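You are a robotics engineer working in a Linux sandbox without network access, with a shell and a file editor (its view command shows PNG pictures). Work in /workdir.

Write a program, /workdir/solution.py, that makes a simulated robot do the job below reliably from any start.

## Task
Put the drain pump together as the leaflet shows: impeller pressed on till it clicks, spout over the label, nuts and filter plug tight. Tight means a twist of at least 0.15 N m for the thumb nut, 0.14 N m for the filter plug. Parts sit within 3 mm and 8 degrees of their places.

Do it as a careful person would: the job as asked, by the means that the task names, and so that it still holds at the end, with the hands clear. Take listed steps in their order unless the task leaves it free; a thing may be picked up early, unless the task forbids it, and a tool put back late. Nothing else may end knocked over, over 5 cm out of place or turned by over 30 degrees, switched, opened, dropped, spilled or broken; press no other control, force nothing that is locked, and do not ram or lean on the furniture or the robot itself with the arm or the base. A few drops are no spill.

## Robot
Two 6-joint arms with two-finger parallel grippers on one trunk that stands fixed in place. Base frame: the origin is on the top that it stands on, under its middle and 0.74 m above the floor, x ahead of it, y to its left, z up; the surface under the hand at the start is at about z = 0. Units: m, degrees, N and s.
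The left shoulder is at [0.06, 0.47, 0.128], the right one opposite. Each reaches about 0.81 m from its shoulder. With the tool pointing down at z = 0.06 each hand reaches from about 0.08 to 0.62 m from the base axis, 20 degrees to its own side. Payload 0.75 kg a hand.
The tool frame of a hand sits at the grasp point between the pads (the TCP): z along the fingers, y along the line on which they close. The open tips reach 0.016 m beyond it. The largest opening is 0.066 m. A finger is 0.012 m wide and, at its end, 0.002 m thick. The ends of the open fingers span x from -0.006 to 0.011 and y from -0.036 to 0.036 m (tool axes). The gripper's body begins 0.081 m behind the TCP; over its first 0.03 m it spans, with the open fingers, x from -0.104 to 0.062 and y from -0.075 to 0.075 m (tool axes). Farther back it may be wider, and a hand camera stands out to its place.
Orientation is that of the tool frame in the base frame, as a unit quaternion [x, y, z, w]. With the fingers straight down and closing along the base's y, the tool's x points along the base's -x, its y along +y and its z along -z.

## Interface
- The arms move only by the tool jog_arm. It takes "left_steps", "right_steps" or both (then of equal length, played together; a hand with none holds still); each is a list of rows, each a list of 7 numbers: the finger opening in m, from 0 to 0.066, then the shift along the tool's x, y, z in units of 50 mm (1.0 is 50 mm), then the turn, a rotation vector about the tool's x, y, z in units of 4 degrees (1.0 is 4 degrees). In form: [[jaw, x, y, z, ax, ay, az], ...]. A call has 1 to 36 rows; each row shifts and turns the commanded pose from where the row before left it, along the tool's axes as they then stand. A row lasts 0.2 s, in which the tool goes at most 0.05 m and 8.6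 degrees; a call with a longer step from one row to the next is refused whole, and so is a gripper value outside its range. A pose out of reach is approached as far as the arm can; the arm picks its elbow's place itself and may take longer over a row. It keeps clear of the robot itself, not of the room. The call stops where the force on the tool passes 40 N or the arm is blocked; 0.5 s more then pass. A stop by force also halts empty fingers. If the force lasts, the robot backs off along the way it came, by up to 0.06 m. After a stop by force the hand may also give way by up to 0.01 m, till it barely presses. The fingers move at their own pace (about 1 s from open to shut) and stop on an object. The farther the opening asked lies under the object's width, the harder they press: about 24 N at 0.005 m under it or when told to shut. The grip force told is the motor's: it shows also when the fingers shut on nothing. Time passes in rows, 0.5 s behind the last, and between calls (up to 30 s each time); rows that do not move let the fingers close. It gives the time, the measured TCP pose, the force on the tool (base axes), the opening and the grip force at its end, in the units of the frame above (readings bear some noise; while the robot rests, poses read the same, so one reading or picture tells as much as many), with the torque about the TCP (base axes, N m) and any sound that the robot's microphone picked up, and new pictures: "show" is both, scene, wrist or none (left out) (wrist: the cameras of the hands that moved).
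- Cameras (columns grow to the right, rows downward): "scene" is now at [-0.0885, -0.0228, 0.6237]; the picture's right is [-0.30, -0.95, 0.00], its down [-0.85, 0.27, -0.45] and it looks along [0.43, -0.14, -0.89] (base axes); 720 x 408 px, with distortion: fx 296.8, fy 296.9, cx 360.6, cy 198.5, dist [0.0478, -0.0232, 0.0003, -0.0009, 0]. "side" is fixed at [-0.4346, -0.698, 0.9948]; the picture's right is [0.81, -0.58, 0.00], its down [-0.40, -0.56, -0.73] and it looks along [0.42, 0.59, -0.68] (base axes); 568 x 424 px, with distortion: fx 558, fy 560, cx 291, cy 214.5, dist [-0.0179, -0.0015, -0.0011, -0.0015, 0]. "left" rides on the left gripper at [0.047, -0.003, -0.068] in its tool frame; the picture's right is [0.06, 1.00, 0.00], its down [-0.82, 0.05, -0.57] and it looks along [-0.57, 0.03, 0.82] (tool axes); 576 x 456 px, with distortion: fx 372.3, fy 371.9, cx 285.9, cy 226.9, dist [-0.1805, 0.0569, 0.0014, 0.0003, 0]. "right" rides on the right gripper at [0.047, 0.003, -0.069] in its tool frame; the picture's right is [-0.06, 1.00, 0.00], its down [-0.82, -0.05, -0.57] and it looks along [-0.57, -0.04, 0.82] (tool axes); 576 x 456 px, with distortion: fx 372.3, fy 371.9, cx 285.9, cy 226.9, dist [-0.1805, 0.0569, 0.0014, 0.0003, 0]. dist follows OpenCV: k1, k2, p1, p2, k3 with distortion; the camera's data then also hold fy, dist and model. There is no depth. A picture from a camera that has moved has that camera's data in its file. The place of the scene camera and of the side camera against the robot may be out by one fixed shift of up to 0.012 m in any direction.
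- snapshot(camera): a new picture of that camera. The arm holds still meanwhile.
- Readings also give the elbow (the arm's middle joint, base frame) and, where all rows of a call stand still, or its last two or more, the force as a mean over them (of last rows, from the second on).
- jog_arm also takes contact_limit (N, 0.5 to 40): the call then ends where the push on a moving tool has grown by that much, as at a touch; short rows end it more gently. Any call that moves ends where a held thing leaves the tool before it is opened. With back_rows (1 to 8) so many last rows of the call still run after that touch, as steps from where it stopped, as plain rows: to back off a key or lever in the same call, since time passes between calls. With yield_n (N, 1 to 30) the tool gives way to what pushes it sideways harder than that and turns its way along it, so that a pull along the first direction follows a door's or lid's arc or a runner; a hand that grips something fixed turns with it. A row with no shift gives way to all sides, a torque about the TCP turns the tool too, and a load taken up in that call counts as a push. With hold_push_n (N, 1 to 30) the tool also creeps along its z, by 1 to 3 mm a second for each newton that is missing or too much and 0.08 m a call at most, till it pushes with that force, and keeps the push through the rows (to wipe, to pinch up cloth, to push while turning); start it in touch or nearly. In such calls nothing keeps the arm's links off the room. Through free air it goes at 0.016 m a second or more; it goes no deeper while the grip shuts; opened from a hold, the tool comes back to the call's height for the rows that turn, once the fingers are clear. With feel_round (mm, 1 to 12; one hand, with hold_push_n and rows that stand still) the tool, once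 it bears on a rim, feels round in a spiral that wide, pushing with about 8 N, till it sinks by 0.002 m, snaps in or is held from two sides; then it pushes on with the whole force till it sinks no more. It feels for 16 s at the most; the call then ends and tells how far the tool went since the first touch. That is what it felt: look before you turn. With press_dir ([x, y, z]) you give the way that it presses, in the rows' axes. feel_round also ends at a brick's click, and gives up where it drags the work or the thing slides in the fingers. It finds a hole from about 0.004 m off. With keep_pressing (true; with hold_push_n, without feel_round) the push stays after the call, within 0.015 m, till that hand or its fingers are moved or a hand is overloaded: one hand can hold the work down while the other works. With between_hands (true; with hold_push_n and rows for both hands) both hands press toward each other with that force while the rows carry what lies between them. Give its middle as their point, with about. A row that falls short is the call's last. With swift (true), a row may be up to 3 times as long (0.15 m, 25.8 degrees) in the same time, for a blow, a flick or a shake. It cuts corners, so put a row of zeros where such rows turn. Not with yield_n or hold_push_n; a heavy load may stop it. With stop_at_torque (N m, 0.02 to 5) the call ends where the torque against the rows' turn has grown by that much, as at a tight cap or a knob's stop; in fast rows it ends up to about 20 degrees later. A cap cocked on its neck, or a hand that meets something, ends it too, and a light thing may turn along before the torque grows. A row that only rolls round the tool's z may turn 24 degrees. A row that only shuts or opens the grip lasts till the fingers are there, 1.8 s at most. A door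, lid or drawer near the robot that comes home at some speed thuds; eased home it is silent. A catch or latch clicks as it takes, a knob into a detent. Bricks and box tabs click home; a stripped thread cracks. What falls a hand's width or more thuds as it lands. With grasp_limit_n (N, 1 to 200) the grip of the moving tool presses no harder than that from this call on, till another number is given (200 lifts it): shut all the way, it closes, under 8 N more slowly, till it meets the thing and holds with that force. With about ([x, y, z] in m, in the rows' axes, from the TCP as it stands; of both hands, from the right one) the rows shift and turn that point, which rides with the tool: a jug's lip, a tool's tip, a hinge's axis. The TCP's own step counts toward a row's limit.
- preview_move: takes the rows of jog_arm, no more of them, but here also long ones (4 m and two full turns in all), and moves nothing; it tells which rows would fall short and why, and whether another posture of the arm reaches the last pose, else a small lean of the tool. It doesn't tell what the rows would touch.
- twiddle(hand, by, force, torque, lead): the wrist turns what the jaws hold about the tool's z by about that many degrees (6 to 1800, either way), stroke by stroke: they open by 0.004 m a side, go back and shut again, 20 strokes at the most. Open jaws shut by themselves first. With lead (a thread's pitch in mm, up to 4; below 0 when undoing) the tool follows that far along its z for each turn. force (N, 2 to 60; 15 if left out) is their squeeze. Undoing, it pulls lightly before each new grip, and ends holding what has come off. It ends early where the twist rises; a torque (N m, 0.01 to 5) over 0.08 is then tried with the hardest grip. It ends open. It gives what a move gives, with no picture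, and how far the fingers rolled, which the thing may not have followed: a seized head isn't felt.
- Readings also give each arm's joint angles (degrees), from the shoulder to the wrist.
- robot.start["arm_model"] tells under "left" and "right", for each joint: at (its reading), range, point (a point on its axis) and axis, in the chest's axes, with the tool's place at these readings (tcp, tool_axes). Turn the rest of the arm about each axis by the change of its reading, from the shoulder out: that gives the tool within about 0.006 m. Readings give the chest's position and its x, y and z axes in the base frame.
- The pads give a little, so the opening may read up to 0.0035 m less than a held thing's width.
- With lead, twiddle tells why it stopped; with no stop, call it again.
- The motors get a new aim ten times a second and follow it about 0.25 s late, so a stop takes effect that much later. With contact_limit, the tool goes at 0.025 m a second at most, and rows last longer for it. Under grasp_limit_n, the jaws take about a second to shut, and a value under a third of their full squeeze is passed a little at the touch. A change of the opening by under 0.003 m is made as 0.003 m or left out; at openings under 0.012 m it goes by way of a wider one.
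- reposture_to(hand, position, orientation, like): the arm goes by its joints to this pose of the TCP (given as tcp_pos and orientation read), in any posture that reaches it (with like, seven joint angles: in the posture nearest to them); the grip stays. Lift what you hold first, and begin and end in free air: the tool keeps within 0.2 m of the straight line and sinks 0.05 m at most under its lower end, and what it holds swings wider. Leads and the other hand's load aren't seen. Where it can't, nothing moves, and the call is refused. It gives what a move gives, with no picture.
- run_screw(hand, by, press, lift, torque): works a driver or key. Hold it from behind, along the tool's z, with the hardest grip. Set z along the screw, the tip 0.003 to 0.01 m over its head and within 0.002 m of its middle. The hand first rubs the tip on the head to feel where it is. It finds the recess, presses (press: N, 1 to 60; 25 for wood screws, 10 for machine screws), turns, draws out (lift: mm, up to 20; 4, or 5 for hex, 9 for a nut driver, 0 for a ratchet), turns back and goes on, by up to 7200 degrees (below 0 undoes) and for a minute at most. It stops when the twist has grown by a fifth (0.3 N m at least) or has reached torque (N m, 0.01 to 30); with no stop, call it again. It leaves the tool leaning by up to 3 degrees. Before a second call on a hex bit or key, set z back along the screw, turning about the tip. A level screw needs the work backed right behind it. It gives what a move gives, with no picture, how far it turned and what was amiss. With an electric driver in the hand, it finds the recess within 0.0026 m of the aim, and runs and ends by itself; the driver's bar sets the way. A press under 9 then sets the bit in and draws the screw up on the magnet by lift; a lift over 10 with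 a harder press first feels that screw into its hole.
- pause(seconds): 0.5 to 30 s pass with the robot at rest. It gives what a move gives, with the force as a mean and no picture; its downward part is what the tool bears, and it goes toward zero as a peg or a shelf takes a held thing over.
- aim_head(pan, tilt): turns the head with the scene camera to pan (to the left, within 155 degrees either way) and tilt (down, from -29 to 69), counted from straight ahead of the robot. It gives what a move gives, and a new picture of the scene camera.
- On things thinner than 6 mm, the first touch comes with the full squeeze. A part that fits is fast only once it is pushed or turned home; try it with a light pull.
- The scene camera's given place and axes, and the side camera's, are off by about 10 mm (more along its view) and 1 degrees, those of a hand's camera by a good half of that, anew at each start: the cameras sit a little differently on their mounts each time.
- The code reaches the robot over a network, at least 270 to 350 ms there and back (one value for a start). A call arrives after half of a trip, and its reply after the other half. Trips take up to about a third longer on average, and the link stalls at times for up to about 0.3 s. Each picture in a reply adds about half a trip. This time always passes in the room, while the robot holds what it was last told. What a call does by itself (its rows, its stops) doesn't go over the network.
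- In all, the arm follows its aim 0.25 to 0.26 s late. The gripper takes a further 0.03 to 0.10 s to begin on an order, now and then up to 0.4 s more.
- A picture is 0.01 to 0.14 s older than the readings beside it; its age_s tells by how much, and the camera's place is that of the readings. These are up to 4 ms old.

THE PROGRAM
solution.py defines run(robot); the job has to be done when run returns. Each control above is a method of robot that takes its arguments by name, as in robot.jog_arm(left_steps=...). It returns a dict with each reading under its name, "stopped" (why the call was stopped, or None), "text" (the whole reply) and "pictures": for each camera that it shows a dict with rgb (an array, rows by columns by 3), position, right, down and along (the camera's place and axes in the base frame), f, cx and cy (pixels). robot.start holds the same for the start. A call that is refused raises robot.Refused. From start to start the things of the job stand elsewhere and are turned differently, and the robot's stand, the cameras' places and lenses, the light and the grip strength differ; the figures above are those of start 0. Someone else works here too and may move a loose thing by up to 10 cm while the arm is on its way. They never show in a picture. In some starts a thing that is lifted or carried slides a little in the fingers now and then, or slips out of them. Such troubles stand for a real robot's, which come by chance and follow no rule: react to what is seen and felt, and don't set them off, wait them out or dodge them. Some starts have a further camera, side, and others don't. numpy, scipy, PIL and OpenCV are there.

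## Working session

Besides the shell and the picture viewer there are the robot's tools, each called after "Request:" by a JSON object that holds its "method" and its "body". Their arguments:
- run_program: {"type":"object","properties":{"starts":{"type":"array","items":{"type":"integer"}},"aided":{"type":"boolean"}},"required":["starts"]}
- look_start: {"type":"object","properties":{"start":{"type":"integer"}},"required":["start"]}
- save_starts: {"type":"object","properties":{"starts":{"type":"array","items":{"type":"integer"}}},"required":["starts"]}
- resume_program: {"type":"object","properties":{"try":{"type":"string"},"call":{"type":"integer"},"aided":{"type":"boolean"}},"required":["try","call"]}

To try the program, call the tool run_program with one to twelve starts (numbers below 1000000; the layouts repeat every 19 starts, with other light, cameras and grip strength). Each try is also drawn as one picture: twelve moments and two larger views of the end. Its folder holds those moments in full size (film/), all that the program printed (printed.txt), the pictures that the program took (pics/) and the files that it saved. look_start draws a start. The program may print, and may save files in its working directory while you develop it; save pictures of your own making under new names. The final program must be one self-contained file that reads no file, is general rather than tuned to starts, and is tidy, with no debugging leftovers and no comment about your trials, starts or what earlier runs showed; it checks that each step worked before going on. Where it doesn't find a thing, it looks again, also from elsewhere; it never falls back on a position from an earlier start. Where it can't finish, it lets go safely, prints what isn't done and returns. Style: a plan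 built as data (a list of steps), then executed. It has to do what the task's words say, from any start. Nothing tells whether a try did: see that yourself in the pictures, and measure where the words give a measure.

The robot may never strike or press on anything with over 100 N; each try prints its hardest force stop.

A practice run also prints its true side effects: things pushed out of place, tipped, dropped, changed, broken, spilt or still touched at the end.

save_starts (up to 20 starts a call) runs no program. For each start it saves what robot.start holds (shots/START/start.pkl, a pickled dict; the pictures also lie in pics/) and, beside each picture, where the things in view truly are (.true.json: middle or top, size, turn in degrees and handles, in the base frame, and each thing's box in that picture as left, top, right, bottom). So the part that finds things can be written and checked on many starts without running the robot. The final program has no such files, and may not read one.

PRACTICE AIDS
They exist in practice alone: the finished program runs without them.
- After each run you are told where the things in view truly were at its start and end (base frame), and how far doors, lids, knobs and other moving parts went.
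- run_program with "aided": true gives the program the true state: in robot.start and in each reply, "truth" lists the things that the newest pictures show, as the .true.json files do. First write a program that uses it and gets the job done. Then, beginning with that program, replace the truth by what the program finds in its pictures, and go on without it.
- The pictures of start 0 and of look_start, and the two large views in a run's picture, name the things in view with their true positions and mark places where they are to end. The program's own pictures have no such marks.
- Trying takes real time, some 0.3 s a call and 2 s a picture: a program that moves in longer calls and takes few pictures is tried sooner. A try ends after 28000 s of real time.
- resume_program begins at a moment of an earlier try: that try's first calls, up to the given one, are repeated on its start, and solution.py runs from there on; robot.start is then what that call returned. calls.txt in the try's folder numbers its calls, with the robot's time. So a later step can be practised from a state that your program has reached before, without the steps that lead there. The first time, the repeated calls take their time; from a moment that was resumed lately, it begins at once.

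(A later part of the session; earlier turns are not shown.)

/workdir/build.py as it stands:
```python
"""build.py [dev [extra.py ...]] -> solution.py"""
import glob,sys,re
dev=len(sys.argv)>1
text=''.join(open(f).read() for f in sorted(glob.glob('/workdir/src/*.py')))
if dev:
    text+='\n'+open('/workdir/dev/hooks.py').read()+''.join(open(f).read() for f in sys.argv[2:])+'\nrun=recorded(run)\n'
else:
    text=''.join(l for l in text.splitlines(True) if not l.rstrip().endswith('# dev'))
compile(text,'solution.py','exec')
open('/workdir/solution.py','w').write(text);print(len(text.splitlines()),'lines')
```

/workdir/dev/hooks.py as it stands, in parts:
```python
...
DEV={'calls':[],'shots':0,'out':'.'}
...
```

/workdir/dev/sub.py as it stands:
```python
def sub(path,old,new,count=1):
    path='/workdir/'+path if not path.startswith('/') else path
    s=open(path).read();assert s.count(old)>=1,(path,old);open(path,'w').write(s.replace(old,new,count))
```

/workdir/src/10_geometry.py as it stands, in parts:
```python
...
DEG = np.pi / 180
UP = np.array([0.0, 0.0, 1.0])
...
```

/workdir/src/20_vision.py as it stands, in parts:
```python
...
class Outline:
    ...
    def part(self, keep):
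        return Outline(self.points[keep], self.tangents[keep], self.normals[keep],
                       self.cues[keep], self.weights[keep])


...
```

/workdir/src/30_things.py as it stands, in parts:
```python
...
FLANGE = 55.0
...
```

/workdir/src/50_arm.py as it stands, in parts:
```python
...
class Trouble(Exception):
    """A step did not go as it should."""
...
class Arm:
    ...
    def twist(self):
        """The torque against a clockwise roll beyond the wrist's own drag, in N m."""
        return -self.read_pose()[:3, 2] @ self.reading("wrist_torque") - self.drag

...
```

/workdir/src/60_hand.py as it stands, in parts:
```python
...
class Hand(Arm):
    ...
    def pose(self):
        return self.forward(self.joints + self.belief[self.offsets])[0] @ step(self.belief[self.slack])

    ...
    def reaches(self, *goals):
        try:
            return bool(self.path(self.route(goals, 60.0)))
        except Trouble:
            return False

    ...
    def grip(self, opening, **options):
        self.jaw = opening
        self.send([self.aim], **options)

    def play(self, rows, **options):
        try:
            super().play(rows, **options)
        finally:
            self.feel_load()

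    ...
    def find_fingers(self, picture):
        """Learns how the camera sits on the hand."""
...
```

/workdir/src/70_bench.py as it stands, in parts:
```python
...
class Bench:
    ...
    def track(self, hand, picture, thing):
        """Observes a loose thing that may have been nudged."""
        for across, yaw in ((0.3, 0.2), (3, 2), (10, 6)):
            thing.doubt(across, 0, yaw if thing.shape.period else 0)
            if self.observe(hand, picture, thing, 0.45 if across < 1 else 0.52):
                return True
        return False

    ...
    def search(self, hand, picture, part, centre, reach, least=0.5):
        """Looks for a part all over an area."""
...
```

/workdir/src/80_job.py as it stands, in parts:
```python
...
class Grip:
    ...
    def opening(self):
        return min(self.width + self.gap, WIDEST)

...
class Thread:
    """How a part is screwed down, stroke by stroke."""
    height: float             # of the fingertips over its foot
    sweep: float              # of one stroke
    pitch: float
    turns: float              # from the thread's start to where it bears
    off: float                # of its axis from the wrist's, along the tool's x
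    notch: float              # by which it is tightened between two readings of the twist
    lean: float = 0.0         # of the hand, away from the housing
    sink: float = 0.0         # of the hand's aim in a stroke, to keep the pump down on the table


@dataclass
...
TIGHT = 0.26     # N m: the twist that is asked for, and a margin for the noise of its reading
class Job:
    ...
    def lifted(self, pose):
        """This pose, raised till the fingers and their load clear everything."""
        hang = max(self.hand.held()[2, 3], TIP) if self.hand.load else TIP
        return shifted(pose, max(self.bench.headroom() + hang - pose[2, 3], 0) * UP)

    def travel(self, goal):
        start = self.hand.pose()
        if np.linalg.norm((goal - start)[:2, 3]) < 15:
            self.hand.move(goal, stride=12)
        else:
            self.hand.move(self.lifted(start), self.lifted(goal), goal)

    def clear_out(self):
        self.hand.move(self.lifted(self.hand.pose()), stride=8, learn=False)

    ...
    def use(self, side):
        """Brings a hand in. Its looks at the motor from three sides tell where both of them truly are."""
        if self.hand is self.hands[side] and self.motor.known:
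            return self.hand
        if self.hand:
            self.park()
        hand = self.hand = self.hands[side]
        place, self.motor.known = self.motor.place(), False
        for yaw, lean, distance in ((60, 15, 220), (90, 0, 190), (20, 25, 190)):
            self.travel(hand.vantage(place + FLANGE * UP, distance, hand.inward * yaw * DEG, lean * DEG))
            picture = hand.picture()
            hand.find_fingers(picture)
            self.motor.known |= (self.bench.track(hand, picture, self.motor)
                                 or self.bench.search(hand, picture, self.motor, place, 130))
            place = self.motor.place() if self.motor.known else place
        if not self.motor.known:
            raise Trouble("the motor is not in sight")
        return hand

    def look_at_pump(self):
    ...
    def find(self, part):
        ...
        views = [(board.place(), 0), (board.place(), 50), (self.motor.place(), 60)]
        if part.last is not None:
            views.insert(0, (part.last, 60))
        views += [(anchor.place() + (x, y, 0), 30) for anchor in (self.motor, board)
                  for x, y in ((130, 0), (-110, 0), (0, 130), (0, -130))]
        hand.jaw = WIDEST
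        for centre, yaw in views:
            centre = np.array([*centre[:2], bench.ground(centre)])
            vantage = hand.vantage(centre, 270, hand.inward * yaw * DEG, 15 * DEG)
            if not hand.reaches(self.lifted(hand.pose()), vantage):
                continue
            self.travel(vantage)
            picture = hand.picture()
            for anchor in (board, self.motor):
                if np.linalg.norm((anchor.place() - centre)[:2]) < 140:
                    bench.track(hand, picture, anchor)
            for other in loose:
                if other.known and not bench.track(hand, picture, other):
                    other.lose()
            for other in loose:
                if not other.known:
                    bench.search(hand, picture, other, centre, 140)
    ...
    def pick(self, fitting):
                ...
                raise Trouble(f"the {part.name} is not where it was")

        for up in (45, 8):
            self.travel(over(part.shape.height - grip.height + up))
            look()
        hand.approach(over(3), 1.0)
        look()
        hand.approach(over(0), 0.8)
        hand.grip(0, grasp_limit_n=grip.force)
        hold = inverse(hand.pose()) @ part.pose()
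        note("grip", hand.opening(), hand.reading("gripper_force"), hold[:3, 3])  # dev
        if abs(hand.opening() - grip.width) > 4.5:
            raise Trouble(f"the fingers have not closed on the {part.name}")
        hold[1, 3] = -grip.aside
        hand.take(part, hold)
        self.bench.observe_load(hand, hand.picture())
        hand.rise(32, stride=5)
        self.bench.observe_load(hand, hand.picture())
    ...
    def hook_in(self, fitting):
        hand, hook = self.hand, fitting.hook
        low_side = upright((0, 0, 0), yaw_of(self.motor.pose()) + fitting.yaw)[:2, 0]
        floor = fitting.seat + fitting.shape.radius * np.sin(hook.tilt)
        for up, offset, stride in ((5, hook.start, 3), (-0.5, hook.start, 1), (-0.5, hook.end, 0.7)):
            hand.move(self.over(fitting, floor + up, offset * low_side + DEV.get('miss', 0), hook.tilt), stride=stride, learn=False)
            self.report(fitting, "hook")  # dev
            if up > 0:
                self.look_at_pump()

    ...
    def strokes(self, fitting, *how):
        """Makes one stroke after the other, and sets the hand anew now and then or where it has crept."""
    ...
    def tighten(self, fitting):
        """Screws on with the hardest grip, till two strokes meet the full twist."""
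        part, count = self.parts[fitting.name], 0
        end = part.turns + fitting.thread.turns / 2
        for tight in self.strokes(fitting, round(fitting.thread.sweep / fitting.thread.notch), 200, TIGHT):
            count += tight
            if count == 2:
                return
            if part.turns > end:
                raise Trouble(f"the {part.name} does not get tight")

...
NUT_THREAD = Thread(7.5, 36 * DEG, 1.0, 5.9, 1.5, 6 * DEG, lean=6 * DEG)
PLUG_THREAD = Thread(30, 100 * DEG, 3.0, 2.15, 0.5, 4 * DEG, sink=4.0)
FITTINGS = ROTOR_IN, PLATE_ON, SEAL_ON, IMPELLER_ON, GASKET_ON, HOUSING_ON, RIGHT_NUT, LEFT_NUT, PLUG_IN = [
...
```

```bash
cd /workdir && for r in 037_start5 037_start13; do echo == $r; awk '/=== step 10/,/=== step 13/' runs/$r/log.txt | grep -E "stroke|=== step" | cut -c1-175 | sed 's/TRUE rel//g'; awk '/=== step 14/,0' runs/$r/log.txt | grep -E "stroke" | cut -c1-200; done
```

```text
== 037_start5
[921] === step 10 call 921 t 1606.50
[941] stroke [0.04 0.07 0.04 0.05 0.05 0.03] [0.11, 0.23, 0.02] 23.70 5.36  [ -6. -46.] z [70. 85.] yaw 3.0 tilt 0 |  [ 7. 47.] z [70. 85.] yaw 61.0 tilt 0  ti
[948] stroke [0.03 0.04 0.03 0.04 0.03 0.04] [-0.01, 0.2, 0.03] 23.70 5.45  [ -6. -46.] z [70. 85.] yaw 3.0 tilt 0 |  [ 7. 47.] z [70. 85.] yaw 29.0 tilt 0  ti
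[955] stroke [0.01 0.05 0.03 0.06 0.05 0.07] [0.05, 0.25, 0.06] 22.10 5.55  [ -6. -46.] z [70. 85.] yaw 3.0 tilt 0 |  [ 7. 47.] z [70. 85.] yaw -3.0 tilt 0  ti
[962] stroke [0.03 0.05 0.05 0.03 0.02 0.07] [0.11, 0.17, 0.07] 22.40 5.64  [ -6. -46.] z [70. 85.] yaw 3.0 tilt 0 |  [ 7. 47.] z [70. 85.] yaw -45.0 tilt 0  t
[969] stroke [0.06 0.09 0.02 0.04 0.02 0.05] [0.13, 0.17, 0.04] 23.00 5.73  [ -6. -46.] z [70. 85.] yaw 3.0 tilt 0 |  [ 7. 47.] z [70. 85.] yaw -84.0 tilt 0  t
[976] stroke [0.04 0.01 0.04 0.03 0.04 0.07] [-0.01, 0.22, 0.06] 23.70 5.83  [ -6. -46.] z [70. 85.] yaw 3.0 tilt 0 |  [ 7. 47.] z [69. 84.] yaw -118.0 tilt 0 
[983] stroke [ 0.02 -0.02  0.04  0.    0.06  0.05] [0.03, 0.17, 0.04] 23.70 5.92  [ -6. -47.] z [70. 85.] yaw 3.0 tilt 0 |  [ 7. 47.] z [69. 84.] yaw -151.0 ti
[990] stroke [0.02 0.04 0.04 0.04 0.06 0.08] [0.2, 0.33, 0.06] 22.40 6.02  [ -6. -47.] z [70. 85.] yaw 3.0 tilt 0 |  [ 7. 47.] z [69. 84.] yaw 177.0 tilt 0  ti
[997] stroke [0.02 0.05 0.04 0.02 0.05 0.05] [0.17, 0.23, 0.04] 22.40 6.11  [ -6. -47.] z [70. 85.] yaw 3.0 tilt 0 |  [ 7. 47.] z [69. 84.] yaw 135.0 tilt 0  t
[1004] stroke [0.03 0.03 0.05 0.07 0.06 0.08] [0.12, 0.16, 0.07] 23.00 6.20  [ -6. -47.] z [70. 85.] yaw 3.0 tilt 0 |  [ 7. 47.] z [69. 84.] yaw 97.0 tilt 0  t
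[1011] stroke [-0.01  0.06  0.07  0.    0.05  0.06] [0.05, 0.2, 0.05] 23.70 6.30  [ -7. -47.] z [70. 85.] yaw 3.0 tilt 0 |  [ 6. 46.] z [69. 84.] yaw 61.0 tilt
[1018] stroke [ 0.02  0.08  0.06  0.03 -0.02  0.12] [0.0, 0.19, 0.11] 22.40 6.39  [ -7. -47.] z [70. 85.] yaw 3.0 tilt 0 |  [ 6. 46.] z [69. 84.] yaw 41.0 tilt
[1026] stroke [0.15 0.14 0.18 0.25 0.29 0.26] [0.02, 0.17, 0.25] 23.70 6.49  [ -7. -47.] z [70. 85.] yaw 3.0 tilt 0 |  [ 6. 46.] z [69. 84.] yaw 13.0 tilt 0  t
[1034] stroke [ 0.12 -0.01  0.06  0.29  0.4 ] [0.05, 0.14, 0.21] 22.40 6.58  [ -6. -47.] z [70. 85.] yaw 3.0 tilt 0 |  [ 7. 47.] z [69. 84.] yaw 7.0 tilt 0  ti
[1046] stroke [0.16 0.08 0.02 0.05 0.33] [-0.03, 0.14, 0.19] 22.40 6.66  [ -6. -47.] z [70. 85.] yaw 3.0 tilt 0 |  [ 7. 47.] z [69. 84.] yaw 5.0 tilt 0  tilt 0
[1046] === step 11 call 1046 t 1792.60
[1082] stroke [0.06 0.04 0.02 0.04 0.09 0.1 ] [-0.26, -0.24, 0.09] 23.70 5.36  [ -6. -47.] z [69. 85.] yaw -34.0 tilt 0 |  [ 7. 47.] z [69. 84.] yaw 5.0 tilt 0
[1089] stroke [0.06 0.07 0.06 0.02 0.06 0.06] [-0.22, -0.09, 0.07] 23.70 5.45  [ -6. -47.] z [69. 84.] yaw -69.0 tilt 0 |  [ 7. 47.] z [69. 84.] yaw 5.0 tilt 0
[1096] stroke [-0.01  0.05  0.05  0.09  0.1   0.12] [-0.27, -0.2, 0.11] 22.10 5.55  [ -6. -47.] z [69. 84.] yaw -93.0 tilt 0 |  [ 7. 47.] z [69. 84.] yaw 5.0 t
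[1103] stroke [0.09 0.09 0.07 0.12 0.08 0.11] [-0.05, -0.26, 0.09] 23.00 5.64  [ -6. -47.] z [69. 84.] yaw -130.0 tilt 0 |  [ 7. 47.] z [69. 84.] yaw 5.0 tilt 
[1110] stroke [0.1  0.04 0.05 0.17 0.07 0.1 ] [-0.01, -0.37, 0.07] 23.70 5.73  [ -6. -47.] z [69. 84.] yaw -164.0 tilt 0 |  [ 7. 46.] z [69. 84.] yaw 5.0 tilt 
[1117] stroke [0.03 0.04 0.03 0.03 0.09 0.09] [-0.17, -0.15, 0.09] 22.10 5.83  [ -6. -47.] z [69. 84.] yaw 178.0 tilt 0 |  [ 7. 46.] z [69. 84.] yaw 5.0 tilt 0
[1125] stroke [0.03 0.13 0.15 0.2  0.3  0.25] [0.03, -0.24, 0.23] 23.40 5.92  [ -6. -47.] z [69. 84.] yaw 143.0 tilt 0 |  [ 7. 46.] z [69. 84.] yaw 5.0 tilt 0 
[1132] stroke [0.15 0.12 0.01 0.09 0.3 ] [0.13, -0.12, 0.23] 22.10 6.02  [ -6. -47.] z [69. 84.] yaw 139.0 tilt 0 |  [ 7. 46.] z [69. 84.] yaw 5.0 tilt 0  tilt
[1141] stroke [ 0.28  0.17  0.09 -0.04  0.22  0.34] [-0.07, 0.06, 0.26] 22.10 6.09  [ -6. -47.] z [69. 84.] yaw 134.0 tilt 0 |  [ 7. 46.] z [69. 84.] yaw 4.0 t
[1141] === step 12 call 1141 t 1940.20
[1177] stroke [ 0.23  0.16  0.05 -0.03  0.34] [0.08, 0.13, 0.31] 22.40 6.74  [ -6. -47.] z [69. 84.] yaw 134.0 tilt 0 |  [ 7. 46.] z [69. 84.] yaw 4.0 tilt 0  
[1184] stroke [ 0.21  0.17  0.09 -0.07  0.37] [0.11, 0.19, 0.34] 22.40 6.82  [ -7. -47.] z [69. 84.] yaw 134.0 tilt 0 |  [ 6. 46.] z [69. 84.] yaw 4.0 tilt 0  
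[1184] === step 13 call 1184 t 2013.80
[1325] stroke [0.11 0.14 0.22 0.23 0.28 0.28] [0.09, -0.04, 0.27] 42.60 1.83 TRUE rel [0. 1.] z [102. 144.] yaw 42.0 tilt 0  tilt 0  yaw -98.0 tilt 0 drag 0.01
[1328] stroke [0.28] [-0.2, 0.11, 0.29] 42.60 1.89 TRUE rel [0. 1.] z [102. 144.] yaw 40.0 tilt 0  tilt 0  yaw -98.0 tilt 0 drag 0.01
== 037_start13
[829] === step 10 call 829 t 1486.10
[841] stroke [0.01 0.06 0.05 0.02 0.04 0.02] [0.04, 0.29, 0.01] 22.20 5.36  [  9. -46.] z [70. 85.] yaw -14.0 tilt 0 |  [-8. 46.] z [70. 85.] yaw 149.0 tilt 0 
[848] stroke [ 0.03 -0.01  0.04  0.05  0.02  0.02] [0.01, 0.34, 0.0] 22.20 5.45  [  9. -46.] z [70. 85.] yaw -14.0 tilt 0 |  [-8. 46.] z [69. 84.] yaw 105.0 ti
[855] stroke [ 0.04  0.01  0.04  0.06  0.05 -0.01] [0.02, 0.28, -0.02] 22.50 5.55  [  9. -46.] z [70. 85.] yaw -14.0 tilt 0 |  [-8. 46.] z [69. 84.] yaw 61.0 t
[862] stroke [0.03 0.04 0.06 0.04 0.02 0.01] [0.24, 0.17, 0.02] 22.80 5.64  [  9. -46.] z [70. 85.] yaw -14.0 tilt 0 |  [-8. 46.] z [69. 84.] yaw 20.0 tilt 0  
[869] stroke [0.05 0.03 0.05 0.02 0.02 0.04] [0.0, 0.24, 0.02] 23.70 5.73  [  9. -46.] z [70. 85.] yaw -14.0 tilt 0 |  [-8. 46.] z [69. 84.] yaw -18.0 tilt 0  
[876] stroke [0.05 0.03 0.07 0.06 0.08 0.04] [0.03, 0.22, 0.03] 24.00 5.83  [  9. -46.] z [70. 85.] yaw -14.0 tilt 0 |  [-8. 46.] z [69. 84.] yaw -53.0 tilt 0 
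[883] stroke [ 0.07 -0.    0.03  0.03  0.02  0.08] [-0.11, 0.26, 0.06] 22.20 5.92  [  9. -46.] z [70. 85.] yaw -14.0 tilt 0 |  [-8. 46.] z [69. 84.] yaw -77.0 
[891] stroke [0.07 0.09 0.09 0.13 0.17 0.32] [-0.13, 0.25, 0.11] 22.50 6.02  [  9. -46.] z [70. 85.] yaw -14.0 tilt 0 |  [-8. 46.] z [69. 84.] yaw -118.0 tilt 
[898] stroke [ 0.23  0.18  0.12  0.09  0.01 -0.14] [0.02, 0.16, -0.15] 22.50 6.11  [  8. -46.] z [70. 85.] yaw -14.0 tilt 0 |  [-8. 46.] z [69. 84.] yaw -123.0
[906] stroke [0.26 0.24 0.26 0.21 0.09 0.04] [0.1, 0.14, 0.04] 23.70 6.20  [  8. -46.] z [70. 85.] yaw -14.0 tilt 0 |  [-8. 46.] z [69. 84.] yaw -133.0 tilt 0 
[916] stroke [0.24 0.27 0.33 0.35 0.24 0.19] [-0.16, 0.03, 0.18] 24.00 6.30  [  8. -46.] z [70. 85.] yaw -15.0 tilt 0 |  [-8. 46.] z [69. 84.] yaw -146.0 tilt 
[925] stroke [-0.11 -0.02  0.25  0.31  0.26  0.26] [-0.06, 0.12, 0.1] 23.70 6.39  [  8. -46.] z [70. 85.] yaw -14.0 tilt 0 |  [-8. 46.] z [69. 84.] yaw -149.0 
[931] stroke [-0.01 -0.12  0.15  0.34] [-0.11, 0.06, 0.25] 22.50 6.49  [  8. -46.] z [70. 85.] yaw -14.0 tilt 0 |  [-8. 47.] z [69. 84.] yaw -149.0 tilt 0  til
[939] stroke [-0.04 -0.13  0.17  0.35  0.41] [-0.08, 0.15, 0.15] 23.10 6.55  [  8. -46.] z [70. 85.] yaw -13.0 tilt 0 |  [-8. 47.] z [69. 84.] yaw -151.0 tilt 
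[939] === step 11 call 939 t 1652.50
[967] stroke [-0.    0.01  0.    0.02  0.03  0.06] [-0.02, -0.28, 0.03] 23.70 5.36  [  8. -46.] z [70. 85.] yaw -43.0 tilt 0 |  [-8. 47.] z [69. 84.] yaw -146.
[974] stroke [0.02 0.05 0.02 0.05 0.07 0.03] [-0.04, -0.33, -0.01] 22.20 5.45  [  8. -46.] z [69. 84.] yaw -75.0 tilt 0 |  [-8. 47.] z [69. 84.] yaw -143.0 til
[981] stroke [0.04 0.   0.04 0.06 0.08 0.04] [-0.1, -0.29, 0.01] 22.50 5.55  [  8. -46.] z [69. 84.] yaw -119.0 tilt 0 |  [-8. 47.] z [69. 84.] yaw -138.0 tilt
[988] stroke [0.04 0.01 0.   0.06 0.06 0.06] [-0.1, -0.28, 0.03] 23.40 5.64  [  8. -46.] z [69. 84.] yaw -155.0 tilt 0 |  [-8. 47.] z [69. 84.] yaw -134.0 tilt
[995] stroke [0.08 0.05 0.04 0.16 0.06 0.08] [0.02, -0.24, 0.05] 24.00 5.73  [  8. -46.] z [69. 84.] yaw 172.0 tilt 0 |  [-8. 47.] z [69. 84.] yaw -132.0 tilt 
[1002] stroke [-0.05  0.04  0.08  0.13  0.05  0.1 ] [-0.17, -0.26, 0.08] 22.20 5.83  [  8. -46.] z [69. 84.] yaw 150.0 tilt 0 |  [-8. 47.] z [69. 84.] yaw -131
[1008] stroke [0.16 0.19 0.25 0.31] [-0.06, 0.04, 0.26] 23.40 5.92  [  8. -46.] z [69. 84.] yaw 128.0 tilt 0 |  [-8. 47.] z [69. 84.] yaw -131.0 tilt 0  tilt 0
[1013] stroke [-0.02  0.13  0.33] [0.03, -0.12, 0.25] 22.20 5.98  [  8. -46.] z [69. 84.] yaw 124.0 tilt 0 |  [-7. 47.] z [69. 84.] yaw -131.0 tilt 0  tilt 0  
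[1013] === step 12 call 1013 t 1777.30
[1037] stroke [0.45] [0.2, -0.09, 0.43] 22.20 6.63  [  8. -46.] z [69. 84.] yaw 124.0 tilt 0 |  [-7. 46.] z [69. 84.] yaw -132.0 tilt 0  tilt 0  yaw -80.0 tilt
[1040] stroke [0.42] [-0.05, 0.1, 0.35] 22.20 6.64  [  7. -46.] z [69. 84.] yaw 124.0 tilt 0 |  [-8. 46.] z [69. 84.] yaw -132.0 tilt 0  tilt 0  yaw -80.0 tilt
[1040] === step 13 call 1040 t 1827.20
[1169] stroke [0.1  0.09 0.16 0.16 0.24 0.25 0.34] [-0.1, 0.14, 0.37] 42.60 1.83 TRUE rel [ 1. -1.] z [102. 144.] yaw 55.0 tilt 0  tilt 0  yaw -81.0 tilt 0 drag 0.02
[1172] stroke [0.77] [-0.19, 0.07, 0.79] 42.60 1.90 TRUE rel [0. 0.] z [102. 144.] yaw 55.0 tilt 0  tilt 0  yaw -81.0 tilt 0 drag 0.02
```

```bash
cd /workdir && ls runs/037_start13 | grep -v -E "^ov_|^state_" ; python3 - <<'E'
import pickle
s,c=pickle.load(open('/workdir/runs/037_start13/rec.pkl','rb'))
for n,k,r in c[::-1]:
    if isinstance(r,dict) and r.get('truth') and len(r['truth'])>3:
        for t in r['truth']: print(t)
        break
print(c[-1][2]['text'][:900])
E
```

```text
calls.txt
film
film.png
log.txt
pics
printed.txt
rec.pkl
solution.py
trace.txt
{'name': 'pump motor', 'centre': [0.136, 0.047, 0.044], 'size': [0.15, 0.11, 0.087], 'yaw': -81.0, 'tilt': 0, 'foot_top_z': [0.0, 0.087]}
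{'name': 'rotor', 'centre': [0.136, 0.048, 0.056], 'size': [0.02, 0.02, 0.06], 'yaw': -79.0, 'tilt': 0, 'foot_top_z': [0.026, 0.086]}
{'name': 'bearing plate', 'centre': [0.136, 0.048, 0.063], 'size': [0.043, 0.043, 0.013], 'yaw': -81.0, 'tilt': 0, 'foot_top_z': [0.056, 0.069]}
{'name': 'shaft seal', 'centre': [0.136, 0.049, 0.074], 'size': [0.019, 0.019, 0.009], 'yaw': -79.0, 'tilt': 0, 'foot_top_z': [0.069, 0.078]}
{'name': 'gasket ring', 'centre': [0.136, 0.048, 0.059], 'size': [0.069, 0.069, 0.006], 'yaw': -165.0, 'tilt': 0, 'foot_top_z': [0.056, 0.062]}
{'name': 'pump housing', 'centre': [0.126, 0.045, 0.095], 'size': [0.124, 0.091, 0.066], 'yaw': -81.0, 'tilt': 0, 'foot_top_z': [0.062, 0.128]}
{'name': 'impeller', 'centre': [0.136, 0.048, 0.085], 'size': [0.038, 0.038, 0.014], 'yaw': -124.0, 'tilt': 0, 'foot_top_z': [0.078, 0.092]}
{'name': 'thumb nut', 'centre': [0.143, 0.001, 0.077], 'size': [0.025, 0.025, 0.015], 'yaw': 123.0, 'tilt': 0, 'foot_top_z': [0.069, 0.084]}
{'name': 'thumb nut', 'centre': [0.129, 0.094, 0.076], 'size': [0.025, 0.025, 0.015], 'yaw': -133.0, 'tilt': 0, 'foot_top_z': [0.069, 0.084]}
{'name': 'filter plug', 'centre': [0.136, 0.047, 0.123], 'size': [0.044, 0.044, 0.042], 'yaw': 55.0, 'tilt': 0, 'foot_top_z': [0.102, 0.144]}
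{'name': 'pump leaflet', 'centre': [0.386, 0.355, 0.133], 'size': [0.42, 0.193, 0.265], 'yaw': -91.0, 'tilt': 0, 'foot_top_z': [0.0, 0.265]}
{'name': 'rotor board', 'centre': [0.13, 0.25, 0.012], 'size': [0.2, 0.2, 0.023], 'yaw': -90.0, 'tilt': 0, 'foot_top_z': [0.0, 0.023]}
{'name': 'housing board', 'centre': [0.13, -0.19, 0.021], 'size': [0.2, 0.2, 0.041], 'yaw': -90.0, 'tilt': 0, 'foot_top_z': [0.0, 0.041]}
t: 2070.4
left_tcp_pos: [0.2333, 0.3514, 0.2186]
left_orientation: [-0.001, 0.999, 0.03, 0.012]
left_contact_force: [0.8, -1.1, -0.2]
left_wrist_torque: [0.08, 0.08, 0.0]
left_grip_width: 0.0324
left_gripper_force: 0.0
left_joint angles: [37.7, -27.7, 0.0, 118.3, -3.5, 90.4, 37.8]
left_elbow: [-0.0089, 0.523, 0.4209]
right_tcp_pos: [0.2249, -0.3317, 0.2255]
right_orientation: [-0.02, 0.999, 0.035, -0.009]
right_contact_force: [-0.1, 0.4, -0.8]
right_wrist_torque: [-0.03, -0.02, 0.02]
right_grip_width: 0.066
right_gripper_force: 0.0
right_joint angles: [36.5, -28.5, 0.0, 117.6, 3.8, 89.4, 34.3]
right_elbow: [-0.0131, -0.524, 0.4199]
chest position: [-0.0002, -0.0002, 0.1281]
chest axes: [[1.0, 0.0, 0.0], [0.0, 1.0, 0.0], [0.0, 0.0, 1.0]]
head pan, tilt: [15.7, 68.8]
```

```bash
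cd /workdir && cat > dev/q5.py <<'E'
import pickle,sys
s,c=pickle.load(open(f'/workdir/runs/{sys.argv[1]}/rec.pkl','rb'));side=sys.argv[4];nm=sys.argv[5]
for i in range(int(sys.argv[2]),int(sys.argv[3])):
    n,k,r=c[i]
    if n=='snapshot':continue
    rows=k.get(side+'_steps',[])
    T=[(t['yaw'],t['foot_top_z'][0]) for t in r.get('truth',[]) if nm in t['name'] or 'motor' in t['name']]
    print(i,n[:3],len(rows),'roll %.0f'%(4*sum(x[6] for x in rows)),'dz %.1f'%(50*sum(x[3] for x in rows)),'q6',r[side+'_joint angles'][6],'z',r[side+'_tcp_pos'][2],'F',r[side+'_contact_force'],'T',r[side+'_wrist_torque'],'w',r[side+'_grip_width'],r[side+'_gripper_force'],T)
E
python3 dev/q5.py 037_start13 1156 1173 right plug; python3 dev/q5.py 037_start5 1314 1329 right plug
```

```text
1156 jog 3 roll 0 dz -14.8 q6 -25.8 z 0.1547 F [0.8, 9.8, 1.0] T [-0.12, -0.02, 0.0] w 0.0507 0.1 [(-81.0, 0.0), (81.0, 0.102)]
1157 jog 3 roll -0 dz 14.5 q6 -25.4 z 0.1598 F [-2.0, -9.1, -1.9] T [0.07, -0.03, 0.01] w 0.0507 0.1 [(-81.0, 0.0), (81.0, 0.102)]
1158 jog 4 roll 0 dz -3.0 q6 -25.7 z 0.1532 F [0.3, 5.6, 2.0] T [-0.15, -0.03, -0.01] w 0.0507 0.1 [(-81.0, 0.0), (81.0, 0.102)]
1159 jog 2 roll -0 dz -0.3 q6 -25.7 z 0.1528 F [0.1, 5.2, 1.6] T [-0.1, 0.01, 0.02] w 0.0507 0.0 [(-81.0, 0.0), (81.0, 0.102)]
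1160 jog 4 roll 4 dz 4.0 q6 -22.3 z 0.1528 F [1.5, 4.8, 5.7] T [-0.27, 0.02, 0.13] w 0.0426 31.5 [(-81.0, 0.0), (78.0, 0.102)]
1161 jog 3 roll 4 dz 0.0 q6 -18.7 z 0.1527 F [2.3, 6.2, 8.2] T [-0.33, 0.14, 0.13] w 0.0426 31.7 [(-81.0, 0.0), (74.0, 0.102)]
1162 jog 3 roll 4 dz 0.0 q6 -14.8 z 0.1527 F [2.2, 4.0, 7.2] T [-0.23, 0.17, 0.2] w 0.0426 31.8 [(-81.0, 0.0), (70.0, 0.102)]
1163 jog 3 roll 4 dz 0.0 q6 -10.9 z 0.1527 F [1.2, 2.4, 4.6] T [-0.11, 0.16, 0.19] w 0.0426 32.0 [(-81.0, 0.0), (66.0, 0.102)]
1164 jog 3 roll 4 dz 0.0 q6 -6.8 z 0.1527 F [1.9, 3.0, 3.2] T [-0.12, 0.17, 0.27] w 0.0426 32.0 [(-81.0, 0.0), (62.0, 0.102)]
1165 jog 3 roll 4 dz 0.0 q6 -3.1 z 0.1527 F [3.2, 5.6, 8.2] T [-0.23, 0.23, 0.29] w 0.0426 31.6 [(-81.0, 0.0), (58.0, 0.102)]
1166 jog 3 roll 4 dz 0.0 q6 0.7 z 0.1527 F [1.6, 2.1, 6.4] T [-0.12, 0.2, 0.37] w 0.0426 32.0 [(-81.0, 0.0), (55.0, 0.102)]
1167 jog 1 roll 0 dz 0.0 q6 0.7 z 0.1527 F [1.0, 3.1, 6.1] T [-0.1, 0.14, 0.37] w 0.0426 31.6 [(-81.0, 0.0), (55.0, 0.102)]
1168 jog 5 roll -28 dz -4.0 q6 -25.1 z 0.1546 F [-0.5, -2.5, -1.8] T [0.08, -0.06, -0.07] w 0.0504 0.0 [(-81.0, 0.0), (55.0, 0.102)]
1169 jog 4 roll 4 dz 4.0 q6 -25.0 z 0.1548 F [2.3, 2.3, 5.4] T [-0.22, 0.03, 0.81] w 0.0426 31.3 [(-81.0, 0.0), (55.0, 0.102)]
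1170 jog 1 roll 0 dz 0.0 q6 -24.9 z 0.1548 F [0.5, 2.2, 5.6] T [-0.19, 0.07, 0.79] w 0.0423 31.9 [(-81.0, 0.0), (55.0, 0.102)]
1171 jog 3 roll -4 dz -4.0 q6 -25.4 z 0.1575 F [-0.7, -5.8, -2.3] T [0.11, -0.01, -0.03] w 0.0513 0.0 [(-81.0, 0.0), (55.0, 0.102)]
1172 jog 2 roll 0 dz -4.3 q6 -25.5 z 0.1574 F [1.2, 5.1, 1.6] T [-0.13, -0.02, -0.02] w 0.0513 0.0 [(-81.0, 0.0), (55.0, 0.102)]
1314 jog 3 roll -0 dz 10.3 q6 -19.2 z 0.151 F [4.9, 10.5, 2.3] T [-0.09, 0.01, -0.02] w 0.0506 0.0 [(-98.0, 0.0), (64.0, 0.102)]
1315 jog 2 roll 0 dz 10.7 q6 -19.2 z 0.1495 F [-2.4, -3.9, -2.6] T [0.07, -0.09, -0.03] w 0.0506 0.1 [(-98.0, 0.0), (64.0, 0.102)]
1316 jog 4 roll 4 dz 4.0 q6 -16.0 z 0.1495 F [3.0, 4.7, 8.8] T [-0.33, 0.19, 0.13] w 0.0426 31.6 [(-98.0, 0.0), (61.0, 0.102)]
1317 jog 3 roll 4 dz 0.0 q6 -11.9 z 0.1495 F [1.1, 2.0, 2.6] T [-0.01, 0.09, 0.15] w 0.0426 31.8 [(-98.0, 0.0), (57.0, 0.102)]
1318 jog 3 roll 4 dz 0.0 q6 -8.3 z 0.1494 F [-0.3, 0.1, -0.2] T [0.0, 0.03, 0.23] w 0.0426 32.1 [(-98.0, 0.0), (54.0, 0.102)]
1319 jog 3 roll 4 dz 0.0 q6 -4.4 z 0.1494 F [-2.6, -5.2, -1.9] T [0.03, -0.02, 0.24] w 0.0426 31.8 [(-98.0, 0.0), (50.0, 0.102)]
1320 jog 3 roll 4 dz 0.0 q6 -0.7 z 0.1494 F [-2.1, -5.1, -2.1] T [0.06, 0.04, 0.29] w 0.0426 32.4 [(-98.0, 0.0), (46.0, 0.102)]
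1321 jog 1 roll 0 dz 0.0 q6 -0.7 z 0.1494 F [-1.6, -5.4, -1.2] T [0.01, 0.0, 0.23] w 0.0426 31.4 [(-98.0, 0.0), (46.0, 0.102)]
1322 jog 3 roll 4 dz 0.0 q6 3.3 z 0.1494 F [-3.2, -6.8, -2.4] T [0.09, -0.02, 0.28] w 0.0426 32.3 [(-98.0, 0.0), (42.0, 0.102)]
1323 jog 1 roll 0 dz 0.0 q6 3.3 z 0.1494 F [-3.2, -7.2, -2.5] T [0.09, -0.04, 0.27] w 0.0426 32.3 [(-98.0, 0.0), (42.0, 0.102)]
1324 jog 4 roll -24 dz -4.0 q6 -18.8 z 0.1518 F [-3.1, -5.9, -3.4] T [0.11, -0.03, -0.02] w 0.0506 0.0 [(-98.0, 0.0), (42.0, 0.102)]
1325 jog 4 roll 4 dz 4.0 q6 -16.9 z 0.1518 F [-0.6, -0.7, 4.5] T [-0.11, 0.05, 0.29] w 0.0426 32.0 [(-98.0, 0.0), (40.0, 0.102)]
1326 jog 1 roll 0 dz 0.0 q6 -16.8 z 0.1518 F [1.0, 1.2, 5.3] T [-0.2, 0.11, 0.29] w 0.0426 32.1 [(-98.0, 0.0), (40.0, 0.102)]
1327 jog 3 roll -4 dz -4.0 q6 -19.0 z 0.1529 F [-1.1, -1.9, -0.8] T [0.03, -0.05, -0.01] w 0.0506 0.1 [(-98.0, 0.0), (40.0, 0.102)]
1328 jog 2 roll 0 dz -2.0 q6 -19.1 z 0.1529 F [4.0, 6.8, 2.3] T [-0.12, 0.08, 0.02] w 0.0506 0.1 [(-98.0, 0.0), (40.0, 0.102)]
```

```bash
cd /workdir; ls -l --time-style=full-iso runs/036_start7/printed.txt runs/037_start5/{solution.py,printed.txt,state_0.pkl,state_7.pkl,state_14.pkl,rec.pkl} runs/037_start13/{printed.txt,state_0.pkl,state_14.pkl} solution.py src/80_job.py; nproc; free -g | head -2; df -h /workdir | tail -1; du -sh runs/037_start5
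```

```text
-rw-r--r-- 1 agent agent       23 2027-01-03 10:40:50.595672816 +0000 runs/036_start7/printed.txt
-rw-r--r-- 1 agent agent       26 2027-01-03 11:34:53.967809616 +0000 runs/037_start13/printed.txt
-rw-r--r-- 1 agent agent  3205539 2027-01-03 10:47:09.019688778 +0000 runs/037_start13/state_0.pkl
-rw-r--r-- 1 agent agent   109014 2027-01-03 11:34:10.672836287 +0000 runs/037_start13/state_14.pkl
-rw-r--r-- 1 agent agent      281 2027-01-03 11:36:24.723813444 +0000 runs/037_start5/printed.txt
-rw-r--r-- 1 agent agent 54685264 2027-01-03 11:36:33.207813802 +0000 runs/037_start5/rec.pkl
-rw-r--r-- 1 agent agent    84850 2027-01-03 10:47:07.324764173 +0000 runs/037_start5/solution.py
-rw-r--r-- 1 agent agent  3205533 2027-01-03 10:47:08.955688775 +0000 runs/037_start5/state_0.pkl
-rw-r--r-- 1 agent agent   109016 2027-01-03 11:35:47.586910705 +0000 runs/037_start5/state_14.pkl
-rw-r--r-- 1 agent agent   896467 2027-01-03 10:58:23.883717242 +0000 runs/037_start5/state_7.pkl
-rw-r--r-- 1 agent agent    84850 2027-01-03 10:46:37.411949117 +0000 solution.py
-rw-r--r-- 1 agent agent    26235 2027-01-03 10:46:37.349525513 +0000 src/80_job.py
2
               total        used        free      shared  buff/cache   available
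Mem:               3           0           3           0           0           3
/dev/vda        252G  2.9G   79G   4% /
119M	runs/037_start5
```

```bash
cd /workdir
python3 - <<'E'
exec(open('/workdir/dev/sub.py').read())
J='/workdir/src/80_job.py';H='/workdir/src/60_hand.py'
sub(J,"offset * low_side + DEV.get('miss', 0), hook.tilt)","offset * low_side, hook.tilt)")
sub(H,'''    def play(self, rows, **options):
''','''    def shut(self, force):
        """Closes the fingers, and waits till they have stopped."""
        before = np.inf
        while self.opening() < before - 0.7:
            before = self.opening()
            self.grip(0, grasp_limit_n=force)

    def play(self, rows, **options):
''')
sub(J,"        hand.grip(0, grasp_limit_n=grip.force)\n","        hand.shut(grip.force)\n")
sub(J,'''        for yaw, lean, distance in ((60, 15, 220), (90, 0, 190), (20, 25, 190)):
            self.travel(hand.vantage(place + FLANGE * UP, distance, hand.inward * yaw * DEG, lean * DEG))
            picture = hand.picture()
            hand.find_fingers(picture)
            self.motor.known |= (self.bench.track(hand, picture, self.motor)
                                 or self.bench.search(hand, picture, self.motor, place, 130))
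            place = self.motor.place() if self.motor.known else place
        if not self.motor.known:
            raise Trouble("the motor is not in sight")
        return hand
''','''        looks = 0
        for yaw, lean, distance in ((60, 15, 220), (90, 0, 190), (20, 25, 190), (20, 0, 190), (60, 0, 290), (0, 0, 290)):
            picture = self.face(place + FLANGE * UP, distance, hand.inward * yaw * DEG, lean * DEG)
            if picture is None:
                continue
            hand.find_fingers(picture)
            if self.bench.track(hand, picture, self.motor) or self.bench.search(hand, picture, self.motor, place, 130):
                place, self.motor.known, looks = self.motor.place(), True, looks + 1
            if looks == 3:
                break
        if not looks:
            raise Trouble("the motor is not in sight")
        return hand
''')
sub(J,'''    def clear_out(self):
''','''    def face(self, point, distance, yaw, lean=0.0):
        """A picture of a point from this side, or None where the arm does not reach."""
        hand = self.hand
        vantage = self.lifted(hand.vantage(point, distance, yaw, lean))
        if not hand.reaches(self.lifted(hand.pose()), vantage):
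            return None
        self.travel(vantage)
        return hand.picture()

    def clear_out(self):
''')
sub(J,'''            vantage = hand.vantage(centre, 270, hand.inward * yaw * DEG, 15 * DEG)
            if not hand.reaches(self.lifted(hand.pose()), vantage):
                continue
            self.travel(vantage)
            picture = hand.picture()
''','''            picture = self.face(centre, 270, hand.inward * yaw * DEG, 15 * DEG)
            if picture is None:
                continue
''')
sub(J,'''    sink: float = 0.0         # of the hand's aim in a stroke, to keep the pump down on the table
''','''    sink: float = 0.0         # of the hand's aim in a stroke, to keep the pump down on the table
    squeeze: float = 200.0    # while it is tightened; the fingers slip before the thread could strip
''')
sub(J,"Thread(30, 100 * DEG, 3.0, 2.15, 0.5, 4 * DEG, sink=4.0)","Thread(30, 100 * DEG, 3.0, 2.15, 0.5, 4 * DEG, sink=4.0, squeeze=22)")
sub(J,'''        part, count = self.parts[fitting.name], 0
        end = part.turns + fitting.thread.turns / 2
        for tight in self.strokes(fitting, round(fitting.thread.sweep / fitting.thread.notch), 200, TIGHT):
''','''        part, thread, count = self.parts[fitting.name], fitting.thread, 0
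        end = part.turns + thread.turns / 2
        for tight in self.strokes(fitting, round(thread.sweep / thread.notch), thread.squeeze, TIGHT):
''')
sub(J,'"""Screws on with the hardest grip, till two strokes meet the full twist."""','"""Screws on with a hard grip, till two strokes meet the full twist."""')
E
cat > dev/first.py <<'E'
PLAN=PLAN[:7]+[PLAN[8]]
E
python3 build.py dev dev/first.py
```

```text
1794 lines
```

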